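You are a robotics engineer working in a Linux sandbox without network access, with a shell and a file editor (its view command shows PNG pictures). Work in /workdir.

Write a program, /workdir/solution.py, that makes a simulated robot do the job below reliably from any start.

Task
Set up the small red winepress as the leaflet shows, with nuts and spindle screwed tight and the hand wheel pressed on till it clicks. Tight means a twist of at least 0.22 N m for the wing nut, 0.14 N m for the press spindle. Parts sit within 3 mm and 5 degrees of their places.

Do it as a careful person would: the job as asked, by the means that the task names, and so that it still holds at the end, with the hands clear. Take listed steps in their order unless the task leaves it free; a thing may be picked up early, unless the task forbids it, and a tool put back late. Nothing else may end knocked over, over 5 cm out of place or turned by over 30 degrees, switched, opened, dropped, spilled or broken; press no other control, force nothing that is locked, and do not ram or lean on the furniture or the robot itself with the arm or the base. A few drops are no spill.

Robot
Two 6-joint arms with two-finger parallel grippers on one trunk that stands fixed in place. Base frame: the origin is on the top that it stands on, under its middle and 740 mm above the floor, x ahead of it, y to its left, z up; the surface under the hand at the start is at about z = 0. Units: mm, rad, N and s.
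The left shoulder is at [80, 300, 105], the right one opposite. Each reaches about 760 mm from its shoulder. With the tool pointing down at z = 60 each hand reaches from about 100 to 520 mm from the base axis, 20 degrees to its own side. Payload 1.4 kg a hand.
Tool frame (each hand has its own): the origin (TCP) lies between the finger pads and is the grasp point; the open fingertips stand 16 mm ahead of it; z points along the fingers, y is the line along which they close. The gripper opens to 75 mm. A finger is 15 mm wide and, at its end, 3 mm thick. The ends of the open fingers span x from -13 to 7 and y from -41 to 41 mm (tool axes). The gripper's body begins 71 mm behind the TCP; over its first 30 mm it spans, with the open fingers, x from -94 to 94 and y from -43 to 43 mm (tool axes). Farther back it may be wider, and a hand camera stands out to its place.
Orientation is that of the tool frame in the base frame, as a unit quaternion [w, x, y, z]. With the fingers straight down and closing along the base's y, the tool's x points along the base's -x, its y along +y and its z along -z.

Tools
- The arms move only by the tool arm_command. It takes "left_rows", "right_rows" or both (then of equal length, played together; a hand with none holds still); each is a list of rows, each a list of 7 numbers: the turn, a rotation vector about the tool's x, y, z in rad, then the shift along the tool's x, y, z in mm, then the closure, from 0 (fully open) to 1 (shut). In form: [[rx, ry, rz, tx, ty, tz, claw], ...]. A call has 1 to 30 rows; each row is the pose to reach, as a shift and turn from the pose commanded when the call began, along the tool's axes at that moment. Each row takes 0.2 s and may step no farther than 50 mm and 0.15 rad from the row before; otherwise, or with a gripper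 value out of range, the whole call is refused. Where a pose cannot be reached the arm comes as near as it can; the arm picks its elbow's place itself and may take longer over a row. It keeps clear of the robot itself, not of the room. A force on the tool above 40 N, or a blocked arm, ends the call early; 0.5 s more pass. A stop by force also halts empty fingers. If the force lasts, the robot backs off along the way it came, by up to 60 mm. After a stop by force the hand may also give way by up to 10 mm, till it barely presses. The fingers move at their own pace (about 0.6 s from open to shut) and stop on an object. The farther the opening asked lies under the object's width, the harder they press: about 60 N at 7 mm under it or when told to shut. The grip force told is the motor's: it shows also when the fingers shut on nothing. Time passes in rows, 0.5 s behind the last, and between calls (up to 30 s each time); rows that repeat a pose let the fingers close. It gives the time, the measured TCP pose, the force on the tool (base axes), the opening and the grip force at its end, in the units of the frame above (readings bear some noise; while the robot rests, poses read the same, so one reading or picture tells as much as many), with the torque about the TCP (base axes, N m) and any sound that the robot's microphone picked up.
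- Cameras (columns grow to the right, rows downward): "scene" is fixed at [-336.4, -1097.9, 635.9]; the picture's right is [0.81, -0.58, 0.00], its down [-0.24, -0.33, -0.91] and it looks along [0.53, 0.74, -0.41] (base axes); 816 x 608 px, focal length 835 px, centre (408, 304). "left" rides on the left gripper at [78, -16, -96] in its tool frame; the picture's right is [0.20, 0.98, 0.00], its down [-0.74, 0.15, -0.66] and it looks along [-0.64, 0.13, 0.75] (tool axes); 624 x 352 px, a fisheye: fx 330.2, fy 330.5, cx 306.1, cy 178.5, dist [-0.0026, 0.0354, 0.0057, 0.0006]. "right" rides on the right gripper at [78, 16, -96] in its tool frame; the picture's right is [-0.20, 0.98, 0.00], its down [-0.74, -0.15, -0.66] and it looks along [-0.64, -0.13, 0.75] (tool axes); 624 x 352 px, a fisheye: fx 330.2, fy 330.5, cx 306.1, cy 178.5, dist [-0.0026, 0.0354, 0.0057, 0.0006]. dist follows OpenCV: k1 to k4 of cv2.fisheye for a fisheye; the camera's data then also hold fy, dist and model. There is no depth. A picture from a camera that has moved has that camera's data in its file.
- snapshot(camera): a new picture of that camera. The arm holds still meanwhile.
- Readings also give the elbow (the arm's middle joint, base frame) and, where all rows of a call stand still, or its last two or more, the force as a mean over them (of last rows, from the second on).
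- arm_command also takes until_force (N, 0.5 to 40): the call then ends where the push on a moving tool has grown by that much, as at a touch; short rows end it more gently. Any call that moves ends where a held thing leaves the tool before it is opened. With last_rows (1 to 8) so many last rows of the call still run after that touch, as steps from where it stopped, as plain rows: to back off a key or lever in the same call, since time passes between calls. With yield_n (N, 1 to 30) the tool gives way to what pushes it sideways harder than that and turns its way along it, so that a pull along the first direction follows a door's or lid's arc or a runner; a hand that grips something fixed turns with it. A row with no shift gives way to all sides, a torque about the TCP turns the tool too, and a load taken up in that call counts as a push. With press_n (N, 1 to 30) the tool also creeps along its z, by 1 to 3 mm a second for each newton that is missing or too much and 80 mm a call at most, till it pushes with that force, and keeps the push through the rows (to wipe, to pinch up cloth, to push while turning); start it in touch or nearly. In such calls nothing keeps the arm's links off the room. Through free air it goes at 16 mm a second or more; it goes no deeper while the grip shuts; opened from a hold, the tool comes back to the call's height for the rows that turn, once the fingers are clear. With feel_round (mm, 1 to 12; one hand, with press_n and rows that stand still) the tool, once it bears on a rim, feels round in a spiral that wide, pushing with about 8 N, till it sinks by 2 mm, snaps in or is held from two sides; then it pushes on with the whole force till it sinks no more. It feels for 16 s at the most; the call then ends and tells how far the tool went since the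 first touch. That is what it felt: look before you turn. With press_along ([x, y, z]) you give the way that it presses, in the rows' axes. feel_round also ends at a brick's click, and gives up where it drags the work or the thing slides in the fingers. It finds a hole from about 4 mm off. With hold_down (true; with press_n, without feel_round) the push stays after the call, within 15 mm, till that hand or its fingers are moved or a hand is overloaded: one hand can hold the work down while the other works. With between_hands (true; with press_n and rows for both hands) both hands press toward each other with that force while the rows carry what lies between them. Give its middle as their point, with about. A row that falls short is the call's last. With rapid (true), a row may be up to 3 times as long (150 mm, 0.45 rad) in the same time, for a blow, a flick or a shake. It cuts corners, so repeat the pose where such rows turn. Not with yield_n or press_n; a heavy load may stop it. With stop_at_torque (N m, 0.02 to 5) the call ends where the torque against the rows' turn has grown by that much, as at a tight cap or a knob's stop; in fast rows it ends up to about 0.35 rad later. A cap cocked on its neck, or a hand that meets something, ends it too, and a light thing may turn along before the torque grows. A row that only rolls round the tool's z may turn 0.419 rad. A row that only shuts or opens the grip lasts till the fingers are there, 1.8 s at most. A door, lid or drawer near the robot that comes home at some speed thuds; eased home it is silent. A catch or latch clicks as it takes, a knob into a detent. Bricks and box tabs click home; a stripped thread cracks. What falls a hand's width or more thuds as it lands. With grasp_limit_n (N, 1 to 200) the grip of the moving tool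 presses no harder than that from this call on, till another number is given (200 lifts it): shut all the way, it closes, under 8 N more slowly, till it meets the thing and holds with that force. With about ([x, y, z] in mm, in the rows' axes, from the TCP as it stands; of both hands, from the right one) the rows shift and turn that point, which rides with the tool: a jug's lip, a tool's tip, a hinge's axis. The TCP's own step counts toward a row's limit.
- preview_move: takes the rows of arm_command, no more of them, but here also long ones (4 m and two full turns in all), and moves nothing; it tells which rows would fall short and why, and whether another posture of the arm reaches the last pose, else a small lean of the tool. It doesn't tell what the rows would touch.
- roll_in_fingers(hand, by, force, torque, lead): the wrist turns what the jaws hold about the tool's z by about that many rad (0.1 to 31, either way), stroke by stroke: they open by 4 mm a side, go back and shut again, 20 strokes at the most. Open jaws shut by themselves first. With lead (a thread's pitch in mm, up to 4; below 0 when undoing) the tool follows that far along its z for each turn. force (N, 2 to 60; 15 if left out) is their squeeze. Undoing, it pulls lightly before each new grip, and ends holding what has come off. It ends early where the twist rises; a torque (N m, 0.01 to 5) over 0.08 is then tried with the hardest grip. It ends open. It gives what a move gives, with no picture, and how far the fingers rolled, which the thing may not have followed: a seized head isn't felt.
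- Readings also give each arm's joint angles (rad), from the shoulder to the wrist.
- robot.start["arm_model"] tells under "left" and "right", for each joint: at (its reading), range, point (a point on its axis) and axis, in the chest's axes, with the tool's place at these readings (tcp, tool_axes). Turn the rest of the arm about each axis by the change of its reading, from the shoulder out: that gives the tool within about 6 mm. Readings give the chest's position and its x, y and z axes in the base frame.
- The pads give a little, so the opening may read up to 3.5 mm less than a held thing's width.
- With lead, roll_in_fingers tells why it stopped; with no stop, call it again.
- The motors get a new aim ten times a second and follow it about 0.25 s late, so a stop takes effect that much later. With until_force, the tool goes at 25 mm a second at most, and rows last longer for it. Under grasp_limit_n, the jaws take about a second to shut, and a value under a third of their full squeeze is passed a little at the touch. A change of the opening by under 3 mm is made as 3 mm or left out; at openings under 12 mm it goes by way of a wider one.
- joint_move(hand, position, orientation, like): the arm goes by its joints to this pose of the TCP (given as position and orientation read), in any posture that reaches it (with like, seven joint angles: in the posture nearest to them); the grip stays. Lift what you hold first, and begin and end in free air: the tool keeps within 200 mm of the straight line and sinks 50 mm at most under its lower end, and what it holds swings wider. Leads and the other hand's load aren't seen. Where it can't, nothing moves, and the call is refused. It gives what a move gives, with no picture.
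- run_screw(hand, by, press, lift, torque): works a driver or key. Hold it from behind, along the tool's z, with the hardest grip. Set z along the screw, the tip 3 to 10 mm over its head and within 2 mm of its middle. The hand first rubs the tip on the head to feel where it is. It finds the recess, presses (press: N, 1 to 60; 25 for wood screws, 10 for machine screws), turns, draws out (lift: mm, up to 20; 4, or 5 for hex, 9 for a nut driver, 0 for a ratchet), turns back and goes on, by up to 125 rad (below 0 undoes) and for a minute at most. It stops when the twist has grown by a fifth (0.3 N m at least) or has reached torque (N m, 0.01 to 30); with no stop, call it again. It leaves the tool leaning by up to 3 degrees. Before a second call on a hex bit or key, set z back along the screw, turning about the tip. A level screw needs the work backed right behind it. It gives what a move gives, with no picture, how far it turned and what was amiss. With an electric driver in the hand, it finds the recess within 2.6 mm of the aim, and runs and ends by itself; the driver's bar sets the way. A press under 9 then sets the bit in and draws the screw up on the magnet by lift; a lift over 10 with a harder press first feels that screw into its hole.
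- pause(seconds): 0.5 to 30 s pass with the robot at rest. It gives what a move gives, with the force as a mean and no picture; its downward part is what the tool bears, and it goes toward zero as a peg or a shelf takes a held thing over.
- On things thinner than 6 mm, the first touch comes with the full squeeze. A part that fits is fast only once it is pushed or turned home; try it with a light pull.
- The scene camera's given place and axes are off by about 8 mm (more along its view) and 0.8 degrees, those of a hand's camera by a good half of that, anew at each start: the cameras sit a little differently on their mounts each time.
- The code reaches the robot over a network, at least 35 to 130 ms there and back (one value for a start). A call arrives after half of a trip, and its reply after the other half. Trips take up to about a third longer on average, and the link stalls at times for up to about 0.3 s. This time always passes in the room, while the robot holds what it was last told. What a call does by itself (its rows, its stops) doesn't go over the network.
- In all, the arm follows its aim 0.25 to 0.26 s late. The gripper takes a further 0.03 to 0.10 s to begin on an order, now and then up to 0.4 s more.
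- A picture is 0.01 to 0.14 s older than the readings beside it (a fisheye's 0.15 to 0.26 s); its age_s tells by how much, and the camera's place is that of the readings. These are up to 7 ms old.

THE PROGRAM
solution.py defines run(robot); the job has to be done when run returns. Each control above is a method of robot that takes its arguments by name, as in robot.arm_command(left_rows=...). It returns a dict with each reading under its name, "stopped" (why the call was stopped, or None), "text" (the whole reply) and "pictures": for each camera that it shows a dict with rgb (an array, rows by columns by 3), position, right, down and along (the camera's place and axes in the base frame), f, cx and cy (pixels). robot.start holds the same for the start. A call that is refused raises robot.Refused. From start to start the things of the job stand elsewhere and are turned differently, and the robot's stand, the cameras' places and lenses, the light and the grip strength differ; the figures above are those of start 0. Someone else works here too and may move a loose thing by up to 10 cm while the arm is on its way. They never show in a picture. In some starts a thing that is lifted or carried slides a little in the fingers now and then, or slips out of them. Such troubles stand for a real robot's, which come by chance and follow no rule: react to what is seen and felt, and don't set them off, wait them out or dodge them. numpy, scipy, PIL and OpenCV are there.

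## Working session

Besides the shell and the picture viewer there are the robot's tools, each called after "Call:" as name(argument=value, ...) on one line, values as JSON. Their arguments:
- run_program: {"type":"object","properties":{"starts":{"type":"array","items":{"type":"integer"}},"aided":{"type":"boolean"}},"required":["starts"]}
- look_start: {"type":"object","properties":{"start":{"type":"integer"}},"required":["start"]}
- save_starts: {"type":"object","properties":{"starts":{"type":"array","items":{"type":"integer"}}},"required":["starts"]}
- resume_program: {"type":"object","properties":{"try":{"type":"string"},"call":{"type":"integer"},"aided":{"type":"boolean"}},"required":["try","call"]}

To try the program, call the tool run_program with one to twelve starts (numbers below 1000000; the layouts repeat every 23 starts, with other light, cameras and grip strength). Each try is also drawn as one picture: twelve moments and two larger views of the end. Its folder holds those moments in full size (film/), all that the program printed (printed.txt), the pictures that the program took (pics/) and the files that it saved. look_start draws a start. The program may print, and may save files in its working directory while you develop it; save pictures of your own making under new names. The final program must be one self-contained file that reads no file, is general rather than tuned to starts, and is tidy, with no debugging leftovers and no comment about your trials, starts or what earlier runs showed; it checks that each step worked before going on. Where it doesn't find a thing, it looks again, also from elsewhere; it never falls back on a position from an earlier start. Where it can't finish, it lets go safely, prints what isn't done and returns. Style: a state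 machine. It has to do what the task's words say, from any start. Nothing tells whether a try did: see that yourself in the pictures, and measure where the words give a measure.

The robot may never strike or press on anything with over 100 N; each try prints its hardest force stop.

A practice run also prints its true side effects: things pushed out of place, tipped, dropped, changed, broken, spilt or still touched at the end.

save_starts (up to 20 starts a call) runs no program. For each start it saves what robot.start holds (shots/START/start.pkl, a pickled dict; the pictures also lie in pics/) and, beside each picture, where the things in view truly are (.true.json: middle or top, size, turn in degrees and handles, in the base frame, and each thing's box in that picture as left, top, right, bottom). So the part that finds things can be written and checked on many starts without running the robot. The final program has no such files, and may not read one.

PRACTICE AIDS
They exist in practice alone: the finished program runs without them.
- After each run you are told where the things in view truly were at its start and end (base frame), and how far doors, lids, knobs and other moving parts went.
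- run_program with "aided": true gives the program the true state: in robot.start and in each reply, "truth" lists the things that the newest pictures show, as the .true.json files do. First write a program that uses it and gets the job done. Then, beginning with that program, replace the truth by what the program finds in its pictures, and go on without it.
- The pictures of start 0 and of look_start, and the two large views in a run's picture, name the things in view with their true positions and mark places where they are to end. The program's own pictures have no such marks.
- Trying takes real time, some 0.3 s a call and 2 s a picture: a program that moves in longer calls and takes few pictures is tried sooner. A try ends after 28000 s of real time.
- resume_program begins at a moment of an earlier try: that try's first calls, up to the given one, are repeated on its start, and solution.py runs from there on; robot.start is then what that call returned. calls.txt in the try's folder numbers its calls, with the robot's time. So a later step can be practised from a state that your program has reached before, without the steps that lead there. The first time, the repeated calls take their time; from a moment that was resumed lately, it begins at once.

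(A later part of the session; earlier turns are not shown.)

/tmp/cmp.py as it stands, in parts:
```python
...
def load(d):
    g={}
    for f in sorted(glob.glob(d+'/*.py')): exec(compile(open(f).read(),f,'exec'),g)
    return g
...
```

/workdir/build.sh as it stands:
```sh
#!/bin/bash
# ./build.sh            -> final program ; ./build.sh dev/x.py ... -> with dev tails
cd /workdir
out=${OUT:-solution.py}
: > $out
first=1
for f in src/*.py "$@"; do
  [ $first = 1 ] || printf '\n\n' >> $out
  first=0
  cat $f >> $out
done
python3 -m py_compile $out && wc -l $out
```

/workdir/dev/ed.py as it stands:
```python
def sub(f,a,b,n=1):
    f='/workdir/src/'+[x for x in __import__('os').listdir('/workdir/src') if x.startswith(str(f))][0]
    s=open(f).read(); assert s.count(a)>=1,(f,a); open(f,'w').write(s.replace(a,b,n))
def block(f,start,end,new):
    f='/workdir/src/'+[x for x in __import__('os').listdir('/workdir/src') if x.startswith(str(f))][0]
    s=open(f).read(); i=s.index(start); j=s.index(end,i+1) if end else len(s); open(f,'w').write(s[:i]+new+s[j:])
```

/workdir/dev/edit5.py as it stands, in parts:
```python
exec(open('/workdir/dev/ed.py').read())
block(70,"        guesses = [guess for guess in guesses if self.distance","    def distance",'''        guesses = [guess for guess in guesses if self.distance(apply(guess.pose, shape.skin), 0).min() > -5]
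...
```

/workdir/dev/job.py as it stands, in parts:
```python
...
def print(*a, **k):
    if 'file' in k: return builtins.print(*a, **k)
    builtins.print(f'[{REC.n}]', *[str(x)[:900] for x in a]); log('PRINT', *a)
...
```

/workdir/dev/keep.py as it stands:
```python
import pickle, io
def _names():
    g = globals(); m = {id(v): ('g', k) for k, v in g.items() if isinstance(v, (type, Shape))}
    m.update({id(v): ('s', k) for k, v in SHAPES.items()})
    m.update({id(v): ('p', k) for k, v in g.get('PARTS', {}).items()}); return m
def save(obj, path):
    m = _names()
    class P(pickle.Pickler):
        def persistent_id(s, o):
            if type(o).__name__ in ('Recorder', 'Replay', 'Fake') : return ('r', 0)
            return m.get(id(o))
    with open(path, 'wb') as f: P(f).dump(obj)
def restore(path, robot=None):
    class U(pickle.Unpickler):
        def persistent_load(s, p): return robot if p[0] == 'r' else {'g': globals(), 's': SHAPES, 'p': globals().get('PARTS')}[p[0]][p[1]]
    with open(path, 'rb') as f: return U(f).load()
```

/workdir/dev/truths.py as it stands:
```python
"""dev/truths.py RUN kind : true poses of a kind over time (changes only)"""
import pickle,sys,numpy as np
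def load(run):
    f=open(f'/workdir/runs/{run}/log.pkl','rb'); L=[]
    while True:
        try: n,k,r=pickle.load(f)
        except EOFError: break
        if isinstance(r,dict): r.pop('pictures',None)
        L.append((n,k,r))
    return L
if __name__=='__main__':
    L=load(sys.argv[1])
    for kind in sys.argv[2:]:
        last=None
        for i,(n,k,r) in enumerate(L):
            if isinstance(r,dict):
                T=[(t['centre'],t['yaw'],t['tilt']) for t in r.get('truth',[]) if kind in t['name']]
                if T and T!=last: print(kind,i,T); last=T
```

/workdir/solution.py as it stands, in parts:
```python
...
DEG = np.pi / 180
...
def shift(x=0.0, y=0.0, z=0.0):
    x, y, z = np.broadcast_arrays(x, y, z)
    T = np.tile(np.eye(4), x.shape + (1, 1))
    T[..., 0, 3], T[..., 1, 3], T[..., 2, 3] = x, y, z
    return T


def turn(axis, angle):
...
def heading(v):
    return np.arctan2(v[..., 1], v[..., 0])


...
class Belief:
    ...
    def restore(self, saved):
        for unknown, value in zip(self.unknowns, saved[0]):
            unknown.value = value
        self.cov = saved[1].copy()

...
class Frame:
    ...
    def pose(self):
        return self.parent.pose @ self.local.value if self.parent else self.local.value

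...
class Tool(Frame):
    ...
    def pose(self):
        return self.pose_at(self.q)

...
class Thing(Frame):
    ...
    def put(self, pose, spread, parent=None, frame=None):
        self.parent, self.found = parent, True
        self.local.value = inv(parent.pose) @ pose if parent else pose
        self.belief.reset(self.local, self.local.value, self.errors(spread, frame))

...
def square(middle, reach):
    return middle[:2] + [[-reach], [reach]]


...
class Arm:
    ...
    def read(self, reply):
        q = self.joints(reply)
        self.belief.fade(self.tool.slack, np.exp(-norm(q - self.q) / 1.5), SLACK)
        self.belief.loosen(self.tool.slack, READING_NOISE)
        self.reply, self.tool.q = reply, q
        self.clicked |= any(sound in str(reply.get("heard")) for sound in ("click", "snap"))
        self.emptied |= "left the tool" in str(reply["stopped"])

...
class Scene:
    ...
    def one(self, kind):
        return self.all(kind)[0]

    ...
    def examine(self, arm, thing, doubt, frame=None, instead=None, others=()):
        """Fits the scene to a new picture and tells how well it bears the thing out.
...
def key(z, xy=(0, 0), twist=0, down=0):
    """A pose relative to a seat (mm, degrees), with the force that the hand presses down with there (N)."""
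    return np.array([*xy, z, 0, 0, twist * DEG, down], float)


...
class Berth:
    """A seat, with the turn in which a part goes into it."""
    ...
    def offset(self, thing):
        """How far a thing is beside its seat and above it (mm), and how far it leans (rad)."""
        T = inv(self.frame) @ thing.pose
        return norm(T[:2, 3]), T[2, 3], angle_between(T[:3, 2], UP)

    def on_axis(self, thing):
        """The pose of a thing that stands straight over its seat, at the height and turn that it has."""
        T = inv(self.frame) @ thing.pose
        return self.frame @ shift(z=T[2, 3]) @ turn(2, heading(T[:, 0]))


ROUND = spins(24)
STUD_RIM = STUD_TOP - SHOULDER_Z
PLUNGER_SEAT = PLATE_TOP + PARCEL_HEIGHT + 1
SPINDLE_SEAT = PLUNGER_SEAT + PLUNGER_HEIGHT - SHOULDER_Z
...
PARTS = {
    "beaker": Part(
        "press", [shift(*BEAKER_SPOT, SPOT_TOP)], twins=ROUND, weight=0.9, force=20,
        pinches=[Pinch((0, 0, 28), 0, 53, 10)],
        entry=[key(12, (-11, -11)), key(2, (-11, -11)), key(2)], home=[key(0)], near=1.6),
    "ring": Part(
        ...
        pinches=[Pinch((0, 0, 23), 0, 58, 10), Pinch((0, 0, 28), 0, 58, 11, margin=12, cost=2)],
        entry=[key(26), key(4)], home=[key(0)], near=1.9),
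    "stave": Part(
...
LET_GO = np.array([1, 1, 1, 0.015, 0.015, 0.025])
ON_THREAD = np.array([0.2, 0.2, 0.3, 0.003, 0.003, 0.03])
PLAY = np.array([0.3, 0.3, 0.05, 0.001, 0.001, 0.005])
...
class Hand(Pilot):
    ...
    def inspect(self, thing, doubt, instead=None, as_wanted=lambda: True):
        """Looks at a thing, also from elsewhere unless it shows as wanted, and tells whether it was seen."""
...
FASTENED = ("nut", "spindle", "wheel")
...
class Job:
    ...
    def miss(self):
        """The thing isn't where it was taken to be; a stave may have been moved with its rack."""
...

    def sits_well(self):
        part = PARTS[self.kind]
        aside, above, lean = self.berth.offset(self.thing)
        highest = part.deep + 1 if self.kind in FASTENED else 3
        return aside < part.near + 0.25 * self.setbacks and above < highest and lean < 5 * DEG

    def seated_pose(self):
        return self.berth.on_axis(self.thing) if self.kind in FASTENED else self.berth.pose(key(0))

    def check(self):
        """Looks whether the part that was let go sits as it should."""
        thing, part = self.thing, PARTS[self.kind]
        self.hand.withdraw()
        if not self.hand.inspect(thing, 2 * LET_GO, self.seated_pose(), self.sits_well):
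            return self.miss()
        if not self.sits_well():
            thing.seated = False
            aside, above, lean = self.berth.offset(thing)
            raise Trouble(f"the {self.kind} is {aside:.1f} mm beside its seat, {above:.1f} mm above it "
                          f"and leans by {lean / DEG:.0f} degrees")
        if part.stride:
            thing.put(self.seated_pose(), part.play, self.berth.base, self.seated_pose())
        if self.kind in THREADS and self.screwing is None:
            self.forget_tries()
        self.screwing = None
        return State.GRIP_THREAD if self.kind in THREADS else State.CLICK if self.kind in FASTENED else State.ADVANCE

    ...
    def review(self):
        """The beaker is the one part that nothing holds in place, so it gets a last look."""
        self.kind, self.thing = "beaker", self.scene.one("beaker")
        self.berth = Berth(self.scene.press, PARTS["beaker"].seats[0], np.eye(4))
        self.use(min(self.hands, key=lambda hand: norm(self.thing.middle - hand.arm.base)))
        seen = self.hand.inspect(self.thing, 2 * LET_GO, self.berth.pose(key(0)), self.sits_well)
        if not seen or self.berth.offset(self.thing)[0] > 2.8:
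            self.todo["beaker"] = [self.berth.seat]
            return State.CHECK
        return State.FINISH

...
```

```bash
cd /workdir && export OMP_NUM_THREADS=1 OPENBLAS_NUM_THREADS=1 && (python3 dev/st2.py parcel > /tmp/p.txt 2>&1 & python3 dev/st2.py plunger > /tmp/q.txt 2>&1; wait); tail -5 /tmp/p.txt; tail -45 /tmp/q.txt | cut -c1-150
```

```text
origin mean [-0.31 -0.14] rms [0.55 0.44] max 1.847373744602464 p90 1.0822223461779277
middle mean [-0.19 -0.13] rms [0.47 0.42] max 1.6145906184884835 p90 0.9179961063409113
upright from seat mean [-0.02 -0.06] rms [0.35 0.38] max 1.6899039168971248 p90 0.7087920141565734
upright from est mean [-0.02 -0.06] rms [0.35 0.38] max 1.6830904328007132 p90 0.714417535432375
true mean [0.05 0.4 ] rms [0.78 0.93] [1.41 1.41 2.   2.   2.24 2.24 2.24 2.83]
015_start21 r true [2. 0.] | [ 1.3 -0.6] [ 1.1 -0.7] [ 2.2 -0.2] [ 2.3 -0.3] sup [1.08 1.1  1.09] z 1.2 lean 0.3 view [ 0.6  0.2 -0.8]
018_start0 r true [ 0. -3.] | [ 0.2 -0.6] [ 0.2 -0.9] [ 0.4 -1.8] [ 0.4 -2. ] sup [0.84 0.84 0.84] z -0.6 lean 0.6 view [-0.1  0.8 -0.6]
018_start1 l true [-1.  2.] | [-0.9  1. ] [-1.   1.2] [-0.1  1.3] [-0.2  1.3] sup [1.02 0.96 0.95] z 0.6 lean 0.4 view [ 0.8 -0.1 -0.6]
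018_start13 l true [-1.  0.] | [-0.3  0.3] [-0.3  0.4] [-0.2  0.5] [-0.2  0.5] sup [1.02 0.99 1.  ] z 0.1 lean 0.1 view [ 0.7  0.1 -0.8]
018_start21 r true [0. 1.] | [0.4 1.8] [0.4 1.7] [0.3 1.7] [0.3 1.7] sup [1.13 1.14 1.14] z 0.1 lean 0.2 view [ 0.6  0.3 -0.7]
018_start3 r true [-1. -2.] | [-0.8 -1.1] [-0.8 -1.2] [-1.1 -1.4] [-1.1 -1.4] sup [1.01 1.   1.02] z -0.1 lean 0.2 view [ 0.5  0.4 -0.7]
018_start5 r true [ 0. -1.] | [ 0.6 -1.3] [ 0.5 -1.3] [ 0.6 -1.3] [ 0.6 -1.3] sup [1.04 1.   1.  ] z 0.2 lean 0.2 view [ 0.6  0.1 -0.8]
018_start7 r true [-1.  0.] | [-0.8  0.8] [-0.8  0.7] [-0.7  0.8] [-0.7  0.8] sup [1.09 1.06 1.06] z -0.0 lean 0.1 view [ 0.6  0.3 -0.7]
018_start9 r true [-2. -1.] | [-0.8 -0.5] [-0.8 -0.6] [-1.  -0.7] [-1.  -0.7] sup [1.05 1.06 1.06] z -0.2 lean 0.1 view [ 0.6  0.2 -0.8]
019_start14 l true [-1.  0.] | [ 0.2 -0.3] [ 0.2 -0.3] [ 0.2 -0.3] [ 0.1 -0.3] sup [1.1  1.07 1.07] z -0.1 lean 0.1 view [ 0.6  0.1 -0.8]
019_start6 r true [-2.  0.] | [-1.   0.7] [-1.1  0.6] [-1.4  0.5] [-1.4  0.5] sup [1.02 0.99 1.  ] z -0.2 lean 0.3 view [ 0.6  0.3 -0.8]
021_start10 r true [-2. -1.] | [-1.  -0.3] [-0.9 -0.4] [-1.6 -0.9] [-1.6 -1. ] sup [1.02 1.03 1.02] z -0.5 lean 0.2 view [ 0.6  0.5 -0.7]
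021_start12 r true [-3. -1.] | [-1.9 -0.3] [-1.8 -0.4] [-2.  -0.6] [-2.1 -0.6] sup [1.06 1.04 1.02] z -0.3 lean 0.2 view [ 0.5  0.5 -0.7]
021_start15 l true [-1.  0.] | [0.1 0.2] [0.  0.2] [-0.7  0.1] [-0.7  0.1] sup [0.98 0.98 0.97] z -0.6 lean 0.1 view [ 0.7  0.  -0.7]
021_start16 r true [-1.  0.] | [-0.7  0.2] [-0.6  0.2] [-0.9  0.1] [-0.9  0.1] sup [1.13 1.12 1.12] z -0.4 lean 0.1 view [ 0.5  0.4 -0.7]
021_start17 r true [0. 1.] | [-0.1  0.9] [-0.1  0.9] [0.4 1.1] [0.4 1.1] sup [1.05 1.08 1.08] z 0.4 lean 0.0 view [ 0.6  0.3 -0.7]
021_start2 l true [-2. -1.] | [-0.3 -1. ] [-0.5 -1.1] [-1.5 -0.9] [-1.5 -0.9] sup [0.94 0.92 0.91] z -0.9 lean 0.3 view [ 0.7 -0.1 -0.7]
021_start4 r true [-1. -1.] | [-0.4 -0.6] [-0.4 -0.6] [-0.3 -0.6] [-0.3 -0.6] sup [1.03 1.02 1.02] z 0.1 lean 0.1 view [ 0.5  0.4 -0.8]
021_start8 r true [1. 0.] | [0.7 0.2] [0.8 0.2] [1.1 0.4] [1.1 0.4] sup [1.15 1.13 1.14] z 0.2 lean 0.2 view [ 0.6  0.3 -0.8]
022_start10 r true [-2. -1.] | [-0.5 -0.5] [ 0.  -0.2] [-1.3 -0.8] [-1.3 -0.8] sup [0.9  1.05 1.05] z -0.2 lean 1.1 view [ 0.6  0.3 -0.7]
022_start11 r true [-1. -1.] | [-0.7 -0.7] [-0.7 -0.7] [-0.8 -0.8] [-0.8 -0.8] sup [1.05 1.04 1.03] z -0.1 lean 0.0 view [ 0.7  0.2 -0.7]
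022_start14 l true [-1.  0.] | [0.1 0.3] [0.1 0.3] [-0.1  0.3] [-0.1  0.3] sup [1.11 1.1  1.1 ] z -0.2 lean 0.0 view [ 0.6  0.1 -0.8]
022_start18 r true [-1.  0.] | [-0.3  0.6] [-0.3  0.5] [-0.4  0.5] [-0.4  0.5] sup [1.04 1.03 1.04] z -0.1 lean 0.2 view [ 0.6  0.3 -0.7]
022_start19 r true [-2.  0.] | [-1.4  0.5] [-1.5  0.5] [-1.1  0.7] [-1.1  0.7] sup [0.95 0.93 0.93] z 0.5 lean 0.1 view [ 0.6  0.3 -0.8]
022_start20 r true [-1.  0.] | [-0.5  0.4] [-0.5  0.2] [-0.8  0. ] [-0.8 -0. ] sup [0.85 0.85 0.85] z -0.3 lean 0.2 view [ 0.5  0.4 -0.8]
022_start22 r true [-1. -1.] | [-0.1 -0.7] [-0.  -0.8] [-0.1 -0.8] [-0.1 -0.8] sup [1.03 1.05 1.05] z -0.0 lean 0.1 view [ 0.7  0.3 -0.7]
022_start6 r true [-2.  0.] | [-1.4  0.5] [-1.5  0.5] [-1.8  0.4] [-1.8  0.4] sup [1.07 1.06 1.06] z -0.2 lean 0.3 view [ 0.6  0.3 -0.8]
025_start105 l true [-2. -1.] | [-0.8 -0.1] [-0.8 -0.2] [-1.6 -0.4] [-1.6 -0.4] sup [0.94 0.97 0.97] z -0.8 lean 0.1 view [ 0.6  0.2 -0.8]
025_start107 l true [0. 0.] | [ 0.4 -0.5] [ 0.4 -0.4] [ 0.6 -0.4] [ 0.6 -0.4] sup [0.84 0.85 0.83] z 0.3 lean 0.2 view [ 0.6 -0.3 -0.7]
027_start125 r true [-2. -1.] | [-1. -1.] [-1. -1.] [-1.4 -1.2] [-1.4 -1.2] sup [1.08 1.08 1.08] z -0.2 lean 0.1 view [ 0.7  0.3 -0.7]
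027_start126 r true [-2.  1.] | [-1.   1.3] [-1.   1.3] [-1.2  1.3] [-1.2  1.2] sup [1.04 1.03 1.04] z -0.1 lean 0.0 view [ 0.6  0.3 -0.7]
027_start131 r true [ 0. -1.] | [ 0.8 -0.8] [ 0.9 -0.8] [ 0.7 -1. ] [ 0.7 -1. ] sup [0.93 0.92 0.93] z -0.3 lean 0.2 view [ 0.5  0.4 -0.7]
027_start132 r true [-2. -1.] | [-1.1  0.1] [-1.  0.] [-1.4 -0.1] [-1.5 -0.1] sup [1.08 1.08 1.07] z -0.3 lean 0.1 view [ 0.6  0.3 -0.7]
027_start133 r true [-1.  0.] | [-1.   0.5] [-0.9  0.4] [-0.9  0.5] [-0.9  0.5] sup [1.03 1.03 1.07] z 0.1 lean 0.2 view [ 0.5  0.4 -0.7]
027_start135 r true [ 0. -1.] | [ 0.1 -0.5] [ 0.  -0.6] [ 0.3 -0.3] [ 0.3 -0.3] sup [1.02 1.05 1.05] z 0.4 lean 0.1 view [ 0.5  0.4 -0.8]
027_start137 r true [-2. -2.] | [-1.1 -0.9] [-1.1 -1. ] [-1.6 -1.2] [-1.7 -1.2] sup [1.12 1.14 1.14] z -0.5 lean 0.1 view [ 0.6  0.3 -0.7]
027_start143 r true [-2.  1.] | [-0.6  1.2] [-0.5  1.1] [-0.9  1. ] [-0.9  1. ] sup [1.14 1.12 1.12] z -0.5 lean 0.2 view [ 0.6  0.3 -0.8]
027_start144 r true [-1. -2.] | [-0.4 -1.2] [-0.5 -1.3] [-0.7 -1.3] [-0.7 -1.3] sup [1.   0.98 0.99] z -0.0 lean 0.2 view [ 0.6  0.2 -0.8]
037_start162 l true [ 0. -1.] | [ 0.4 -0.6] [ 0.3 -0.5] [ 0.9 -0.5] [ 0.9 -0.5] sup [0.87 0.84 0.84] z 0.5 lean 0.3 view [ 0.8 -0.1 -0.6]
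037_start164 r true [-1. -2.] | [ 0.6 -0.6] [ 0.7 -0.7] [-0.3 -1.4] [-0.3 -1.4] sup [1.04 0.98 0.98] z -1.3 lean 0.2 view [ 0.5  0.4 -0.8]
origin mean [0.67 0.41] rms [0.85 0.7 ] max 2.4448471865226558 p90 1.5074595336160808
middle mean [0.68 0.39] rms [0.88 0.64] max 2.16537754061849 p90 1.4979985036551993
upright from seat mean [0.54 0.3 ] rms [0.62 0.49] max 1.223617657575415 p90 1.0936353236639325
upright from est mean [0.53 0.29] rms [0.61 0.48] max 1.1419462088515464 p90 1.0655333052804756
true mean [-1.05 -0.5 ] rms [1.43 1.1 ] [2.24 2.24 2.24 2.24 2.24 2.83 3.   3.16]
```

```bash
cd /workdir && python3 - <<'E'
import numpy as np
np.set_printoptions(precision=1,suppress=True,linewidth=200)
for k in ('beaker','parcel','plunger'):
    r=np.load(f'/tmp/st2_{k}.npy'); t=np.hypot(*r[:,:2].T); a=np.hypot(*r[:,2:4].T); b=np.hypot(*r[:,8:10].T)
    o=np.argsort(-b)[:14]
    print(k,len(r)); print(' new ',b[o]); print(' old ',a[o]); print(' true',t[o]); print(' true of rest max',np.sort(np.delete(t,o))[-5:])
    v=r[:,10:12]/np.hypot(*r[:,10:12].T)[:,None]
    print(' true along view',(r[:,:2]*v).sum(1).mean().round(2),'err along view',((r[:,8:10]-r[:,:2])*v).sum(1).mean().round(2))
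E
grep -n "overshoot" src/*.py; grep -c overshoot v/solution_0*.py; sed -n 1,60p dev/final.py; cat dev/ends.py
```

```text
beaker 58
 new  [2.4 2.3 2.  1.7 1.7 1.7 1.7 1.6 1.6 1.4 1.4 1.3 1.3 1.3]
 old  [1.6 1.9 1.7 1.3 1.1 1.2 1.2 1.  1.  1.2 1.3 1.  0.9 1.4]
 true [3.6 3.2 2.  2.2 2.2 2.2 2.2 2.2 1.4 1.4 2.  2.2 2.  1. ]
 true of rest max [1.4 1.4 1.4 1.4 1.4]
 true along view 0.45 err along view -0.21
parcel 57
 new  [2.4 2.2 2.1 1.9 1.7 1.7 1.6 1.5 1.4 1.4 1.3 1.3 1.3 1.3]
 old  [1.7 1.9 1.6 1.5 1.4 1.7 1.5 1.8 0.9 1.2 1.3 0.6 1.8 1.3]
 true [2.2 2.2 2.8 2.  2.  2.2 1.4 1.4 1.4 1.4 1.4 1.4 1.  1.4]
 true of rest max [1.4 1.4 1.4 1.4 1.4]
 true along view 0.18 err along view -0.02
plunger 40
 new  [2.3 2.2 2.1 2.  1.8 1.8 1.8 1.8 1.8 1.8 1.7 1.7 1.5 1.5]
 old  [1.4 1.9 1.4 0.6 1.  1.5 1.4 1.4 1.8 1.  1.6 0.8 1.3 0.7]
 true [2.  3.2 2.8 3.  2.2 2.  2.2 2.2 1.  2.2 2.2 2.2 2.  2.2]
 true of rest max [2.2 2.2 2.2 2.2 2.2]
 true along view -1.22 err along view 0.63
src/78_parts.py:62:    part is let go; if it then settles toward the arm, it is aimed farther by `overshoot`. The tool pitches by up to
src/78_parts.py:70:                 overshoot=0.0):
src/78_parts.py:73:        self.caught, self.deep, self.stride, self.overshoot = caught, deep, stride, overshoot
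src/78_parts.py:151:        entry=[key(63), key(30), key(5)], home=[key(0.5)], deep=3, near=1.9, overshoot=1.1),
src/80_plans.py:73:            return Berth(base, shift(*part.overshoot * away) @ seat, part.turns[costs.argmin()])
v/solution_028.py:5
v/solution_038.py:5
v/solution_040.py:5
"""true final offsets (press frame) of the parts"""
import sys; sys.path.insert(0,'/workdir/dev')
from truths import *
for run in sys.argv[1:]:
    L=load(run); last={}
    for n,k,r in L:
        if isinstance(r,dict) and r.get('truth'):
            by={}
            for t in r['truth']: by.setdefault(t['name'].split()[-1],[]).append(t)
            for kk,v in by.items():
                if len(v)>=len(last.get(kk,[])) or kk!='nut': last[kk]=v
    st=np.array([t['centre'][:2] for t in last['stave']]); nuts=np.array([t['centre'] for t in last['nut']])
    if (nuts[:,2]>185).all() and len(nuts)==2:
        c=nuts[:,:2].mean(0); d=nuts[0,:2]-nuts[1,:2]; d*=np.sign(d[1]); yaw=np.arctan2(-d[0],d[1])
    else: c=np.array(last['ring'][0]['centre'][:2]); yaw=0
    R=np.array([[np.cos(yaw),-np.sin(yaw)],[np.sin(yaw),np.cos(yaw)]])
    out=f'{run} axis {c} yaw {np.degrees(yaw):.1f}: '
    for kk in 'beaker ring parcel hoop plunger yoke spindle wheel'.split():
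        if kk in last:
            t=last[kk][0]; o=(np.array(t['centre'][:2])-c)@R-([-90,-90] if kk=='beaker' else 0)
            out+=f"{kk} {o[0]:.1f},{o[1]:.1f},z{t['centre'][2]:.0f}"+(f",t{t['tilt']}" if t['tilt'] else '')+' | '
    print(out)
import sys,glob
from PIL import Image, ImageDraw
batch=sys.argv[1]
ds=sorted(glob.glob(f'runs/{batch}_start*'))
if len(sys.argv)>2: ds=[d for d in ds if d.split('start')[-1] in sys.argv[2:]]
W,H=640,400
n=len(ds); cols=3
out=Image.new('RGB',(cols*W,((n+cols-1)//cols)*H))
for i,d in enumerate(ds):
    im=Image.open(sorted(glob.glob(d+'/film/*.png'))[-1]).convert('RGB')
    ImageDraw.Draw(im).text((4,20),d,fill=(255,255,0))
    out.paste(im,((i%cols)*W,(i//cols)*H))
out.save(f'/tmp/ends_{batch}.png')
```

```bash
cd /workdir && cat src/80_plans.py | sed -n 1,266p
```

```text
# ---------------------------------------------------------------------------
# Choosing arms, holds and postures
# ---------------------------------------------------------------------------

FINGER_EDGE = np.array([6.5, 0.0, 16.0])
FINGERTIP = np.array([0.0, 0.0, 14.0])
THUMB_OPENING = 31.0
CLICK_FORCES = np.arange(10.0, 51, 5)


def descent(*heights):
    return shift(z=np.array(heights, float))


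def handy_twin(thing, pose, grasp):
    """The twin of a pose in which the fingers that hold a part by `grasp` close level and point down the most."""
    twins = PARTS[thing.kind].layings
    heights = (pose @ twins @ grasp)[:, 2]
    return twins[np.argmin(5 * np.abs(heights[:, 1]) + heights[:, 2])]


class Plan:
    """Which arm takes which thing by which hold, and where to: a seat, or a spot on the table."""

    def __init__(self, cost, hand, thing, twin, hold):
        self.cost, self.hand, self.thing, self.twin, self.hold = cost, hand, thing, twin, hold
        self.spot = None


class Planner:
    def __init__(self, scene, hands):
        self.scene, self.hands = scene, hands
        self.random = np.random.default_rng(0)

    def strain(self, hand, poses, opening, thing=None, lenient=False):
        """How awkward each row of tool poses is; infinite where one is out of reach or the hand is in the table.

        Given the thing that is handled, the room round the whole arm counts too.
        """
        q = hand.arm.tool.joints_for(poses)
        slack = joint_room(q).min(-1) + 0.03 * lenient
        reached = (slack > 0.03) & (hand.dip(poses, opening).max(-1) < 2 * lenient)
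        cost = np.where(reached, 0.1 / slack.clip(0.03), np.inf)
        cost += 1.5 * stretch(q).max(-1) ** 2 + 2 * likeness(q, hand.tried)
        if thing and reached.any():
            room = hand.room(q[reached].reshape(-1, 6), opening, [thing], True) + 2 * lenient
            room = room.reshape(reached.sum(), -1).min(1)
            cost[reached] += np.where(room > 0.5, 6 / (room.clip(0) + 1), np.inf)
        return cost

    def holds(self, hand, thing, to_seat):
        """The holds in which the hand touches the part with its pads alone."""
        holds = [hold for hold in PARTS[thing.kind].holds if hold.fit_to_seat or not to_seat]
        for hold in holds:
            balls = hand_balls(hand.arm.side, hold.opening)
            if (thing.shape.distance(apply(hold.pose, balls[:, :3])) - balls[:, 3]).min() > 2:
                yield hold

    def seatings(self, hand, thing, grasp, width, seat, lenient=False):
        """The strain of putting a part into a seat, for each of the turns in which it fits."""
        part = PARTS[thing.kind]
        poses = Berth(self.scene.one(part.base), seat, part.turns[:, None]).pose(part.course) @ grasp
        return self.strain(hand, poses, width + 8, thing, lenient)

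    def berth_for_load(self, hand, seat):
        """The best way into the seat for what the hand holds; None if there is none."""
        thing = hand.arm.held
        part = PARTS[thing.kind]
        costs = self.seatings(hand, thing, inv(thing.local.value), hand.hold.width, seat, lenient=True)
        if np.isfinite(costs.min()):
            base = self.scene.one(part.base)
            away = -unit(apply(inv(base.pose), hand.arm.base)[:2])
            return Berth(base, shift(*part.overshoot * away) @ seat, part.turns[costs.argmin()])

    def pickings(self, hand, thing, poses, hold, roughly=False):
        """The strain of taking a part at some poses, for each of its twins; `roughly` skips the room round it."""
        part = PARTS[thing.kind]
        grasps = poses[..., None, :, :] @ part.twins @ hold.pose
        pitch = np.arccos(-grasps[..., 2, 2].clip(-1, 1))
        usable = (np.abs(grasps[..., 2, 1]) < 0.4) & (pitch < (26 if hold.sink else 71) * DEG)
        cost = np.full(usable.shape, np.inf)
        if usable.any():
            course = descent(0, part.lift) @ grasps[usable][:, None]
            cost[usable] = self.strain(hand, course, hold.opening, None if roughly else thing)
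            if not roughly:
                above = hand.arm.tool.joints_for(shift(z=HOVER) @ grasps[usable])
                cost[usable] += 2 * stretch(above) ** 2 + 5 * (0.03 - joint_room(above)).clip(0, 0.2)
        return cost + 0.75 * pitch ** 2 + hold.cost

    def endings(self, thing, seat):
        """The arms and holds with which a part can be put into the seat, with their strain."""
        endings = [(hand, hold, self.seatings(hand, thing, hold.pose, hold.width, seat).min() + 0.75 * hold.pitch ** 2)
                   for hand in self.hands for hold in self.holds(hand, thing, True)]
        return [ending for ending in endings if np.isfinite(ending[2])]

    def hardest(self, thing, seats):
        """The index of the seat that is hardest to get at; it is filled while there is most room."""
        def ease(seat):
            return sum(np.exp(-strain - 2 * hold.pitch ** 2) for _, hold, strain in self.endings(thing, seat)
                       if hold.width == PARTS[thing.kind].holds[0].width)
        return int(np.argmin([ease(seat) for seat in seats])) if len(seats) > 2 else 0

    def best_pick(self, thing, pose, endings):
        plans = [Plan(np.inf, None, thing, None, None)]
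        for hand, hold, strain in endings:
            costs = self.pickings(hand, thing, pose, hold)
            plans.append(Plan(strain + costs.min(), hand, thing, PARTS[thing.kind].twins[costs.argmin()], hold))
        return min(plans, key=lambda plan: plan.cost)

    def clearance(self, thing, poses, enough):
        """The free space round a thing in each of some poses on the table."""
        skin = apply(poses, thing.shape.skin[::5])
        room = np.minimum(self.scene.distance(skin, enough, [thing]), stand_distance(skin))
        return np.minimum(room, self.scene.bench.inset(skin) + 15).min(-1)

    def free_spots(self, thing):
        """For each way to lay a thing down: free poses on the table and how cramped they are."""
        for rest, _ in STEADY_RESTS[thing.kind]:
            x, y, yaw = self.random.uniform((130, -600, -np.pi), (560, 700, np.pi), (5000, 3)).T
            poses = shift(x, y) @ turn(2, yaw) @ rest
            bare = self.scene.bench.bare(apply(poses, thing.shape.skin[::5])).min(-1)
            room = self.clearance(thing, poses, 50)
            free = room > 20
            if free.any():
                yield poses[free], (50 - room[free]) / 20 + 2 * (bare[free] < 8)

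    def spot_for_load(self, hand):
        """Where the hand can lay down what it holds."""
        thing = hand.arm.held
        for spots, cramped in self.free_spots(thing):
            spots = spots @ handy_twin(thing, spots[0], inv(thing.local.value))
            falls = hand.fall(spots)
            poses = hand.tool_pose(descent(0, 20) @ (shift(z=falls) @ spots)[:, None])
            costs = cramped + self.strain(hand, poses, hand.hold.opening, lenient=True) + 10 * np.abs(poses[:, 0, 2, 1])
            costs += norm((poses[:, 0] - hand.arm.pose)[:, :2, 3]) / 300 + falls / 2
            best = np.argsort(costs)[:80]
            costs = costs[best] + self.strain(hand, poses[best], hand.hold.opening, thing, lenient=True)
            if np.isfinite(costs.min()):
                return spots[best[costs.argmin()]]
        raise Trouble(f"there is no place to lay the {thing.kind} down")

    def first_legs(self, thing):
        """Some easy and some less easy ways to take a thing, wherever it is to go."""
        plans = [Plan(cost, hand, thing, twin, hold) for hand in self.hands for hold in self.holds(hand, thing, False)
                 for cost, twin in zip(self.pickings(hand, thing, thing.pose, hold), PARTS[thing.kind].twins)
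                 if np.isfinite(cost)]
        plans.sort(key=lambda plan: plan.cost)
        return [plans[k] for k in np.unique(np.geomspace(1, len(plans), 20).astype(int) - 1)] if plans else []

    def layings(self, leg, spots):
        """The tool's courses down to some spots on the table, and the cost of a first leg that ends at each."""
        poses = spots @ leg.hold.pose
        falls = (leg.hand.dip(poses, leg.hold.opening) + 0.1).clip(0, 20)
        courses = descent(0, 20) @ (shift(z=falls) @ poses)[:, None]
        pitch = np.arccos(-poses[:, 2, 2].clip(-1, 1))
        return courses, leg.cost + self.strain(leg.hand, courses, leg.hold.opening) + 0.75 * pitch ** 2 + falls

    def detour(self, thing, endings):
        """The best way to lay a thing down elsewhere, from where it can go to its seat, and the cost of both legs."""
        legs, best, least = self.first_legs(thing), None, np.inf
        for spots, cramped in self.free_spots(thing) if legs and endings else ():
            useful = sorted(endings, key=lambda ending: ending[2] + self.pickings(
                ending[0], thing, spots[:60], ending[1], roughly=True).min(initial=np.inf))[:14]
            twins = [handy_twin(thing, spots[0], leg.hold.pose) for leg in legs]
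            courses, there = map(np.array, zip(*(self.layings(leg, spots @ twin) for leg, twin in zip(legs, twins))))
            hopeful = np.argsort(there.min(0) + cramped)[:1200]
            onward = np.min([strain + self.pickings(hand, thing, spots[hopeful], hold, True).min(1)
                             for hand, hold, strain in useful], 0)
            for k in hopeful[np.argsort((there.min(0) + cramped)[hopeful] + onward)[:30]]:
                onward = cramped[k] + self.best_pick(thing, spots[k], useful).cost
                for leg, twin, course, cost in zip(legs, twins, courses[:, k], there[:, k] + onward):
                    if cost < least:
                        cost += self.strain(leg.hand, course[None], leg.hold.opening, thing)[0]
                        if cost < least:
                            best, least, leg.spot = leg, cost, spots[k] @ twin
            if best:
                break
        return best, least

    def plan(self, things, seat):
        """The next carry that takes one of the things to the seat or nearer to it; None if there is none."""
        endings = self.endings(things[0], seat)
        plan = min((self.best_pick(thing, thing.pose, endings) for thing in things), key=lambda plan: plan.cost)
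        if plan.cost > 7:
            for thing in things:
                detour, cost = self.detour(thing, endings)
                if cost + 2 < plan.cost:
                    return detour
        return plan if np.isfinite(plan.cost) else None

    def hooks(self, hand, thing, way):
        """Poses in which the shut fingertips can move a thing along `way`, and how poor each is.

        The tips stand just behind its nearest wall or, which is less sure, bear on its top.
        """
        azimuth, pitch, roll = lattice(span(20, 20), np.arange(5, 66, 10), span(105, 15)).T * DEG
        turned = turn(2, heading(-way) + azimuth) @ turn(1, np.pi - pitch) @ turn(2, roll) @ shift(z=-16)
        balls, skin = hand_balls(hand.arm.side, 0)[:2 * len(FINGER_BALLS)], apply(thing.pose, thing.shape.skin)
        turned = shift(z=(balls[:, 3] - apply(turned, balls[:, :3])[..., 2]).max(1)) @ turned
        places = [*thing.middle[:2], max(0, skin[:, 2].min()) + 2.5] - span(thing.shape.radius + 30, 4)[:, None] * way
        fingers = (apply(inv(thing.pose) @ shift(*place) @ turned, balls[:, :3]) for place in places)
        gaps = np.array([(thing.shape.distance(points) - balls[:, 3]).min(-1) for points in fingers])
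        behind = np.logical_or.accumulate(gaps < -1) & (gaps > 4)
        top = skin[np.argmax(skin[:, 2] - 0.5 * norm((skin - thing.middle)[:, :2]))]
        poses = np.r_[shift(*places[behind.argmax(0)].T) @ turned, shift(*top - 6 * UP) @ turned]
        return poses, np.r_[np.where(behind.any(0), 3 * pitch ** 2, np.inf), 2 + 6 * pitch ** 2]

    def pulls(self, thing):
        """Shifts over the free table, with the hand for each and how handy the thing lies after it."""
        for hand, angle in itertools.product(self.hands, span(180, 20)[1:] * DEG):
            way = apply(turn(2, angle), unit((hand.arm.base - thing.middle) * [1, 1, 0]))
            shifts = np.arange(0, 131, 10)[:, None] * way
            room = self.clearance(thing, shift(*shifts.T) @ thing.pose, 30)
            reach = norm((thing.middle + shifts - hand.arm.base)[:, :2])
            free = np.minimum.accumulate(room) > min(2, room[0] - 1)
            gain = np.where(free, room / 12 - np.abs(reach - 400) / 40, -np.inf)[3:]
            yield hand, shifts[3 + gain.argmax()], gain.max()

    def drag(self, thing):
        """The hand, its pose and the shift that draw a thing to where it is easier to take; None if there is no way."""
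        best, least = None, np.inf
        for hand, pull, gain in sorted(self.pulls(thing), key=lambda option: -option[2]):
            if 0.5 - gain < least:
                poses, poor = self.hooks(hand, thing, unit(pull))
                course = np.array([shift(z=25), np.eye(4), shift(*pull / 2), shift(*pull)]) @ poses[:, None]
                costs = self.strain(hand, course, 0, thing) + poor - gain
                if costs.min() < least:
                    best, least = (hand, poses[costs.argmin()], pull), costs.min()
        return best

    def window(self, thing):
        """The hand, its grips and the range of bearings, over a quarter turn, that give the longest strokes."""
        thread, axis = THREADS[thing.kind], shift(*thing.pose[:3, 3])
        best, most = None, -np.inf
        for hand, pitch in itertools.product(self.hands, np.arange(20, 66, 5) * DEG):
            bearings = heading(thing.middle - hand.arm.base) + span(175, 5) * DEG
            grips = np.array([turn(2, (90 - pinch.azimuth) * DEG) @ Hold(pinch, pitch).pose
                              for pinch in thread.pinches])
            poses = axis @ turn(2, bearings)[:, None] @ grips
            gearing = np.abs(np.gradient(hand.arm.tool.joints_for(poses), bearings, axis=0)).max((1, 2))
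            awkward = np.maximum(self.strain(hand, poses, thread.opening, thing), 1.15 * gearing)
            for limit in (2.5, 6):
                for run in np.split(np.arange(len(awkward)), np.flatnonzero(np.diff(awkward < limit)) + 1):
                    score = min(len(run), 27) - 4 * pitch - 2 * limit
                    if awkward[run[0]] < limit and len(run) > 19 and score > most:
                        best, most = (hand, grips, bearings[run[0]], bearings[run[-1]]), score
        if not best:
            raise Trouble(f"no hand can turn the {thing.kind}")
        return best

    def thumb(self, wheel):
        """The hand and the pose, relative to the wheel's web, in which two fingertips can press hardest."""
        azimuth, pitch = lattice(span(180, 10)[1:], np.arange(15, 61, 5)).T * DEG
        turned = turn(2, azimuth) @ turn(1, np.pi - pitch) @ shift(*-FINGER_EDGE)
        web, options = apply(wheel.pose, WEB_TOP * UP), []
        for hand in self.hands:
            poses = shift(*web) @ descent(14, -4) @ turned[:, None]
            q = hand.arm.tool.joints_for(shift(*web) @ turned)
            bend = give(hand.arm.tool.frames(q), FINGER_EDGE)
            force = (CLICK_FORCES * (joint_room(q[:, None] + CLICK_FORCES[:, None] * bend[:, None]) > 0.01)).max(1)
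            costs = self.strain(hand, poses, THUMB_OPENING, wheel) - force / 4 + 100 * norm(bend)
            options.append((costs.min(), hand, turned[costs.argmin()]))
        cost, hand, pose = min(options, key=lambda option: option[0])
        if not np.isfinite(cost):
            raise Trouble("no hand can press on the wheel")
        return hand, pose
```

```bash
cd /workdir && export OMP_NUM_THREADS=1 OPENBLAS_NUM_THREADS=1 && python3 - <<'E'
exec(open('/workdir/dev/ed.py').read())
sub(78,'''        return self.frame @ shift(z=T[2, 3]) @ turn(2, heading(T[:, 0]))
''','''        return self.frame @ shift(z=T[2, 3]) @ turn(2, heading(T[:, 0]))

    def upright(self, thing):
        """The pose of a round thing that stands straight at the height of its seat, as far beside it as it is."""
        return shift(*(thing.middle - self.frame[:3, 3])[:2]) @ self.pose(key(0))
''')
sub(78,'home=[key(0)], near=1.6),','home=[key(0)], near=1.7),')
sub(78,'home=[key(0)], near=1.9),','home=[key(0)], near=2.0),')
sub(78,'deep=3, near=1.9, overshoot','deep=3, near=2.0, overshoot')
sub(85,'''ON_THREAD = np.array(''','''STANDING = np.array([3, 3, 0.1, 0.001, 0.001, 0.1])
ON_THREAD = np.array(''')
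sub(90,'''    def sits_well(self):
        part = PARTS[self.kind]
        aside, above, lean = self.berth.offset(self.thing)
        highest = part.deep + 1 if self.kind in FASTENED else 3
        return aside < part.near + 0.25 * self.setbacks and above < highest and lean < 5 * DEG
''','''    def is_down(self):
        _, above, lean = self.berth.offset(self.thing)
        return above < (PARTS[self.kind].deep + 1 if self.kind in FASTENED else 3) and lean < 5 * DEG

    def sits_well(self):
        return self.is_down() and self.berth.offset(self.thing)[0] < PARTS[self.kind].near + 0.25 * self.setbacks
''')
sub(90,'''    def check(self):
''','''    def look_at_seat(self):
        """Tells whether the part is seen. One that stands free is measured again as upright, which is more exact."""
        thing = self.thing
        seen = self.hand.inspect(thing, 2 * LET_GO, self.seated_pose(), self.sits_well)
        if seen and self.is_down() and not PARTS[self.kind].stride:
            thing.put(self.berth.upright(thing), STANDING, self.berth.base)
            self.scene.examine(self.hand.arm, thing, STANDING / 3)
        return seen

    def check(self):
''')
sub(90,'''        if not self.hand.inspect(thing, 2 * LET_GO, self.seated_pose(), self.sits_well):
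            return self.miss()
''','''        if not self.look_at_seat():
            return self.miss()
''')
sub(90,'''        seen = self.hand.inspect(self.thing, 2 * LET_GO, self.berth.pose(key(0)), self.sits_well)
        if not seen or self.berth.offset(self.thing)[0] > 2.8:
''','''        if not self.look_at_seat() or self.berth.offset(self.thing)[0] > 2.6:
''')
E
./build.sh && diff v/solution_040.py solution.py; awk 'length>120' solution.py | wc -l
cat > dev/st3.py <<'E'
exec(open('/workdir/dev/load.py').read())
for kind in ('beaker','parcel','plunger'):
  rows=[]
  for run,n,t,cam,data in pickle.load(open(f'/tmp/st_{kind}.pkl','rb'))[-12:]:
    job=restore(f'/workdir/runs/{run}/ck/{n:04d}.pkl')[0]
    for o in job.scene.things:
        if 'found' not in o.__dict__: o.found=o.__dict__.get('known',True)
    sc=job.scene; arm=next(a for a in sc.arms if a.hand==cam); th=sc.one(kind)
    job.kind,job.thing,job.berth,job.setbacks=kind,th,Berth(sc.press,PARTS[kind].seats[0],np.eye(4)),0
    job.hand=next(h for h in job.hands if h.arm is arm); job.hand.viewpoint=lambda *a: None
    arm.robot=types.SimpleNamespace(snapshot=lambda camera: {'pictures':{camera:data}})
    seen=job.look_at_seat(); e=(th.pose[:3,3]-job.berth.frame[:3,3])[:2]
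    rows.append(e-t)
    if not (seen and job.sits_well()): print(kind,run,'seen',seen,'est',e,'true',t)
  print(kind,'rms',np.sqrt(np.mean(np.square(rows),0)),flush=True)
E
time python3 dev/st3.py
for d in runs/039_start180 runs/040_start200 runs/037_start160 runs/036_start*; do ls -d --full-time $d; done; tail -2 runs/037_start160/printed.txt runs/039_start180/printed.txt
```

```text
3093 solution.py
2070a2071,2074
>     def upright(self, thing):
>         """The pose of a round thing that stands straight at the height of its seat, as far beside it as it is."""
>         return shift(*(thing.middle - self.frame[:3, 3])[:2]) @ self.pose(key(0))
> 
2081c2085
<         entry=[key(12, (-11, -11)), key(2, (-11, -11)), key(2)], home=[key(0)], near=1.6),
---
>         entry=[key(12, (-11, -11)), key(2, (-11, -11)), key(2)], home=[key(0)], near=1.7),
2089c2093
<         entry=[key(26), key(4)], home=[key(0)], near=1.9),
---
>         entry=[key(26), key(4)], home=[key(0)], near=2.0),
2104c2108
<         entry=[key(63), key(30), key(5)], home=[key(0.5)], deep=3, near=1.9, overshoot=1.1),
---
>         entry=[key(63), key(30), key(5)], home=[key(0.5)], deep=3, near=2.0, overshoot=1.1),
2416a2421
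> STANDING = np.array([3, 3, 0.1, 0.001, 0.001, 0.1])
2958a2964,2967
>     def is_down(self):
>         _, above, lean = self.berth.offset(self.thing)
>         return above < (PARTS[self.kind].deep + 1 if self.kind in FASTENED else 3) and lean < 5 * DEG
> 
2960,2963c2969
<         part = PARTS[self.kind]
<         aside, above, lean = self.berth.offset(self.thing)
<         highest = part.deep + 1 if self.kind in FASTENED else 3
<         return aside < part.near + 0.25 * self.setbacks and above < highest and lean < 5 * DEG
---
>         return self.is_down() and self.berth.offset(self.thing)[0] < PARTS[self.kind].near + 0.25 * self.setbacks
2967a2974,2982
>     def look_at_seat(self):
>         """Tells whether the part is seen. One that stands free is measured again as upright, which is more exact."""
>         thing = self.thing
>         seen = self.hand.inspect(thing, 2 * LET_GO, self.seated_pose(), self.sits_well)
>         if seen and self.is_down() and not PARTS[self.kind].stride:
>             thing.put(self.berth.upright(thing), STANDING, self.berth.base)
>             self.scene.examine(self.hand.arm, thing, STANDING / 3)
>         return seen
> 
2972c2987
<         if not self.hand.inspect(thing, 2 * LET_GO, self.seated_pose(), self.sits_well):
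---
>         if not self.look_at_seat():
3032,3033c3047
<         seen = self.hand.inspect(self.thing, 2 * LET_GO, self.berth.pose(key(0)), self.sits_well)
<         if not seen or self.berth.offset(self.thing)[0] > 2.8:
---
>         if not self.look_at_seat() or self.berth.offset(self.thing)[0] > 2.6:
0
beaker 027_start144 seen True est [2.14 1.01] true [3. 2.]
beaker rms [0.39 0.5 ]
parcel rms [0.32 0.31]
plunger 027_start137 seen True est [-1.63 -1.2 ] true [-2. -2.]
plunger rms [0.64 0.55]
drwxr-xr-x 3 agent agent 4096 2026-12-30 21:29:33.202134174 +0000 runs/039_start180
drwxr-xr-x 4 agent agent 4096 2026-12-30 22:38:37.118285631 +0000 runs/040_start200
drwxr-xr-x 7 agent agent 4096 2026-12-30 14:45:02.213247089 +0000 runs/037_start160
drwxr-xr-x 4 agent agent 4096 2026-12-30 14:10:36.513171589 +0000 runs/036_start162
real	1m6.523s
user	1m3.982s
sys	0m1.756s
tail: option used in invalid context -- 2
```

```bash
cd /workdir && cp solution.py v/solution_041.py && python3 -m pyflakes solution.py 2>&1 | head -5; python3 -c "import ast;ast.parse(open('solution.py').read())"
```

```text
python3.13: No module named pyflakes
```

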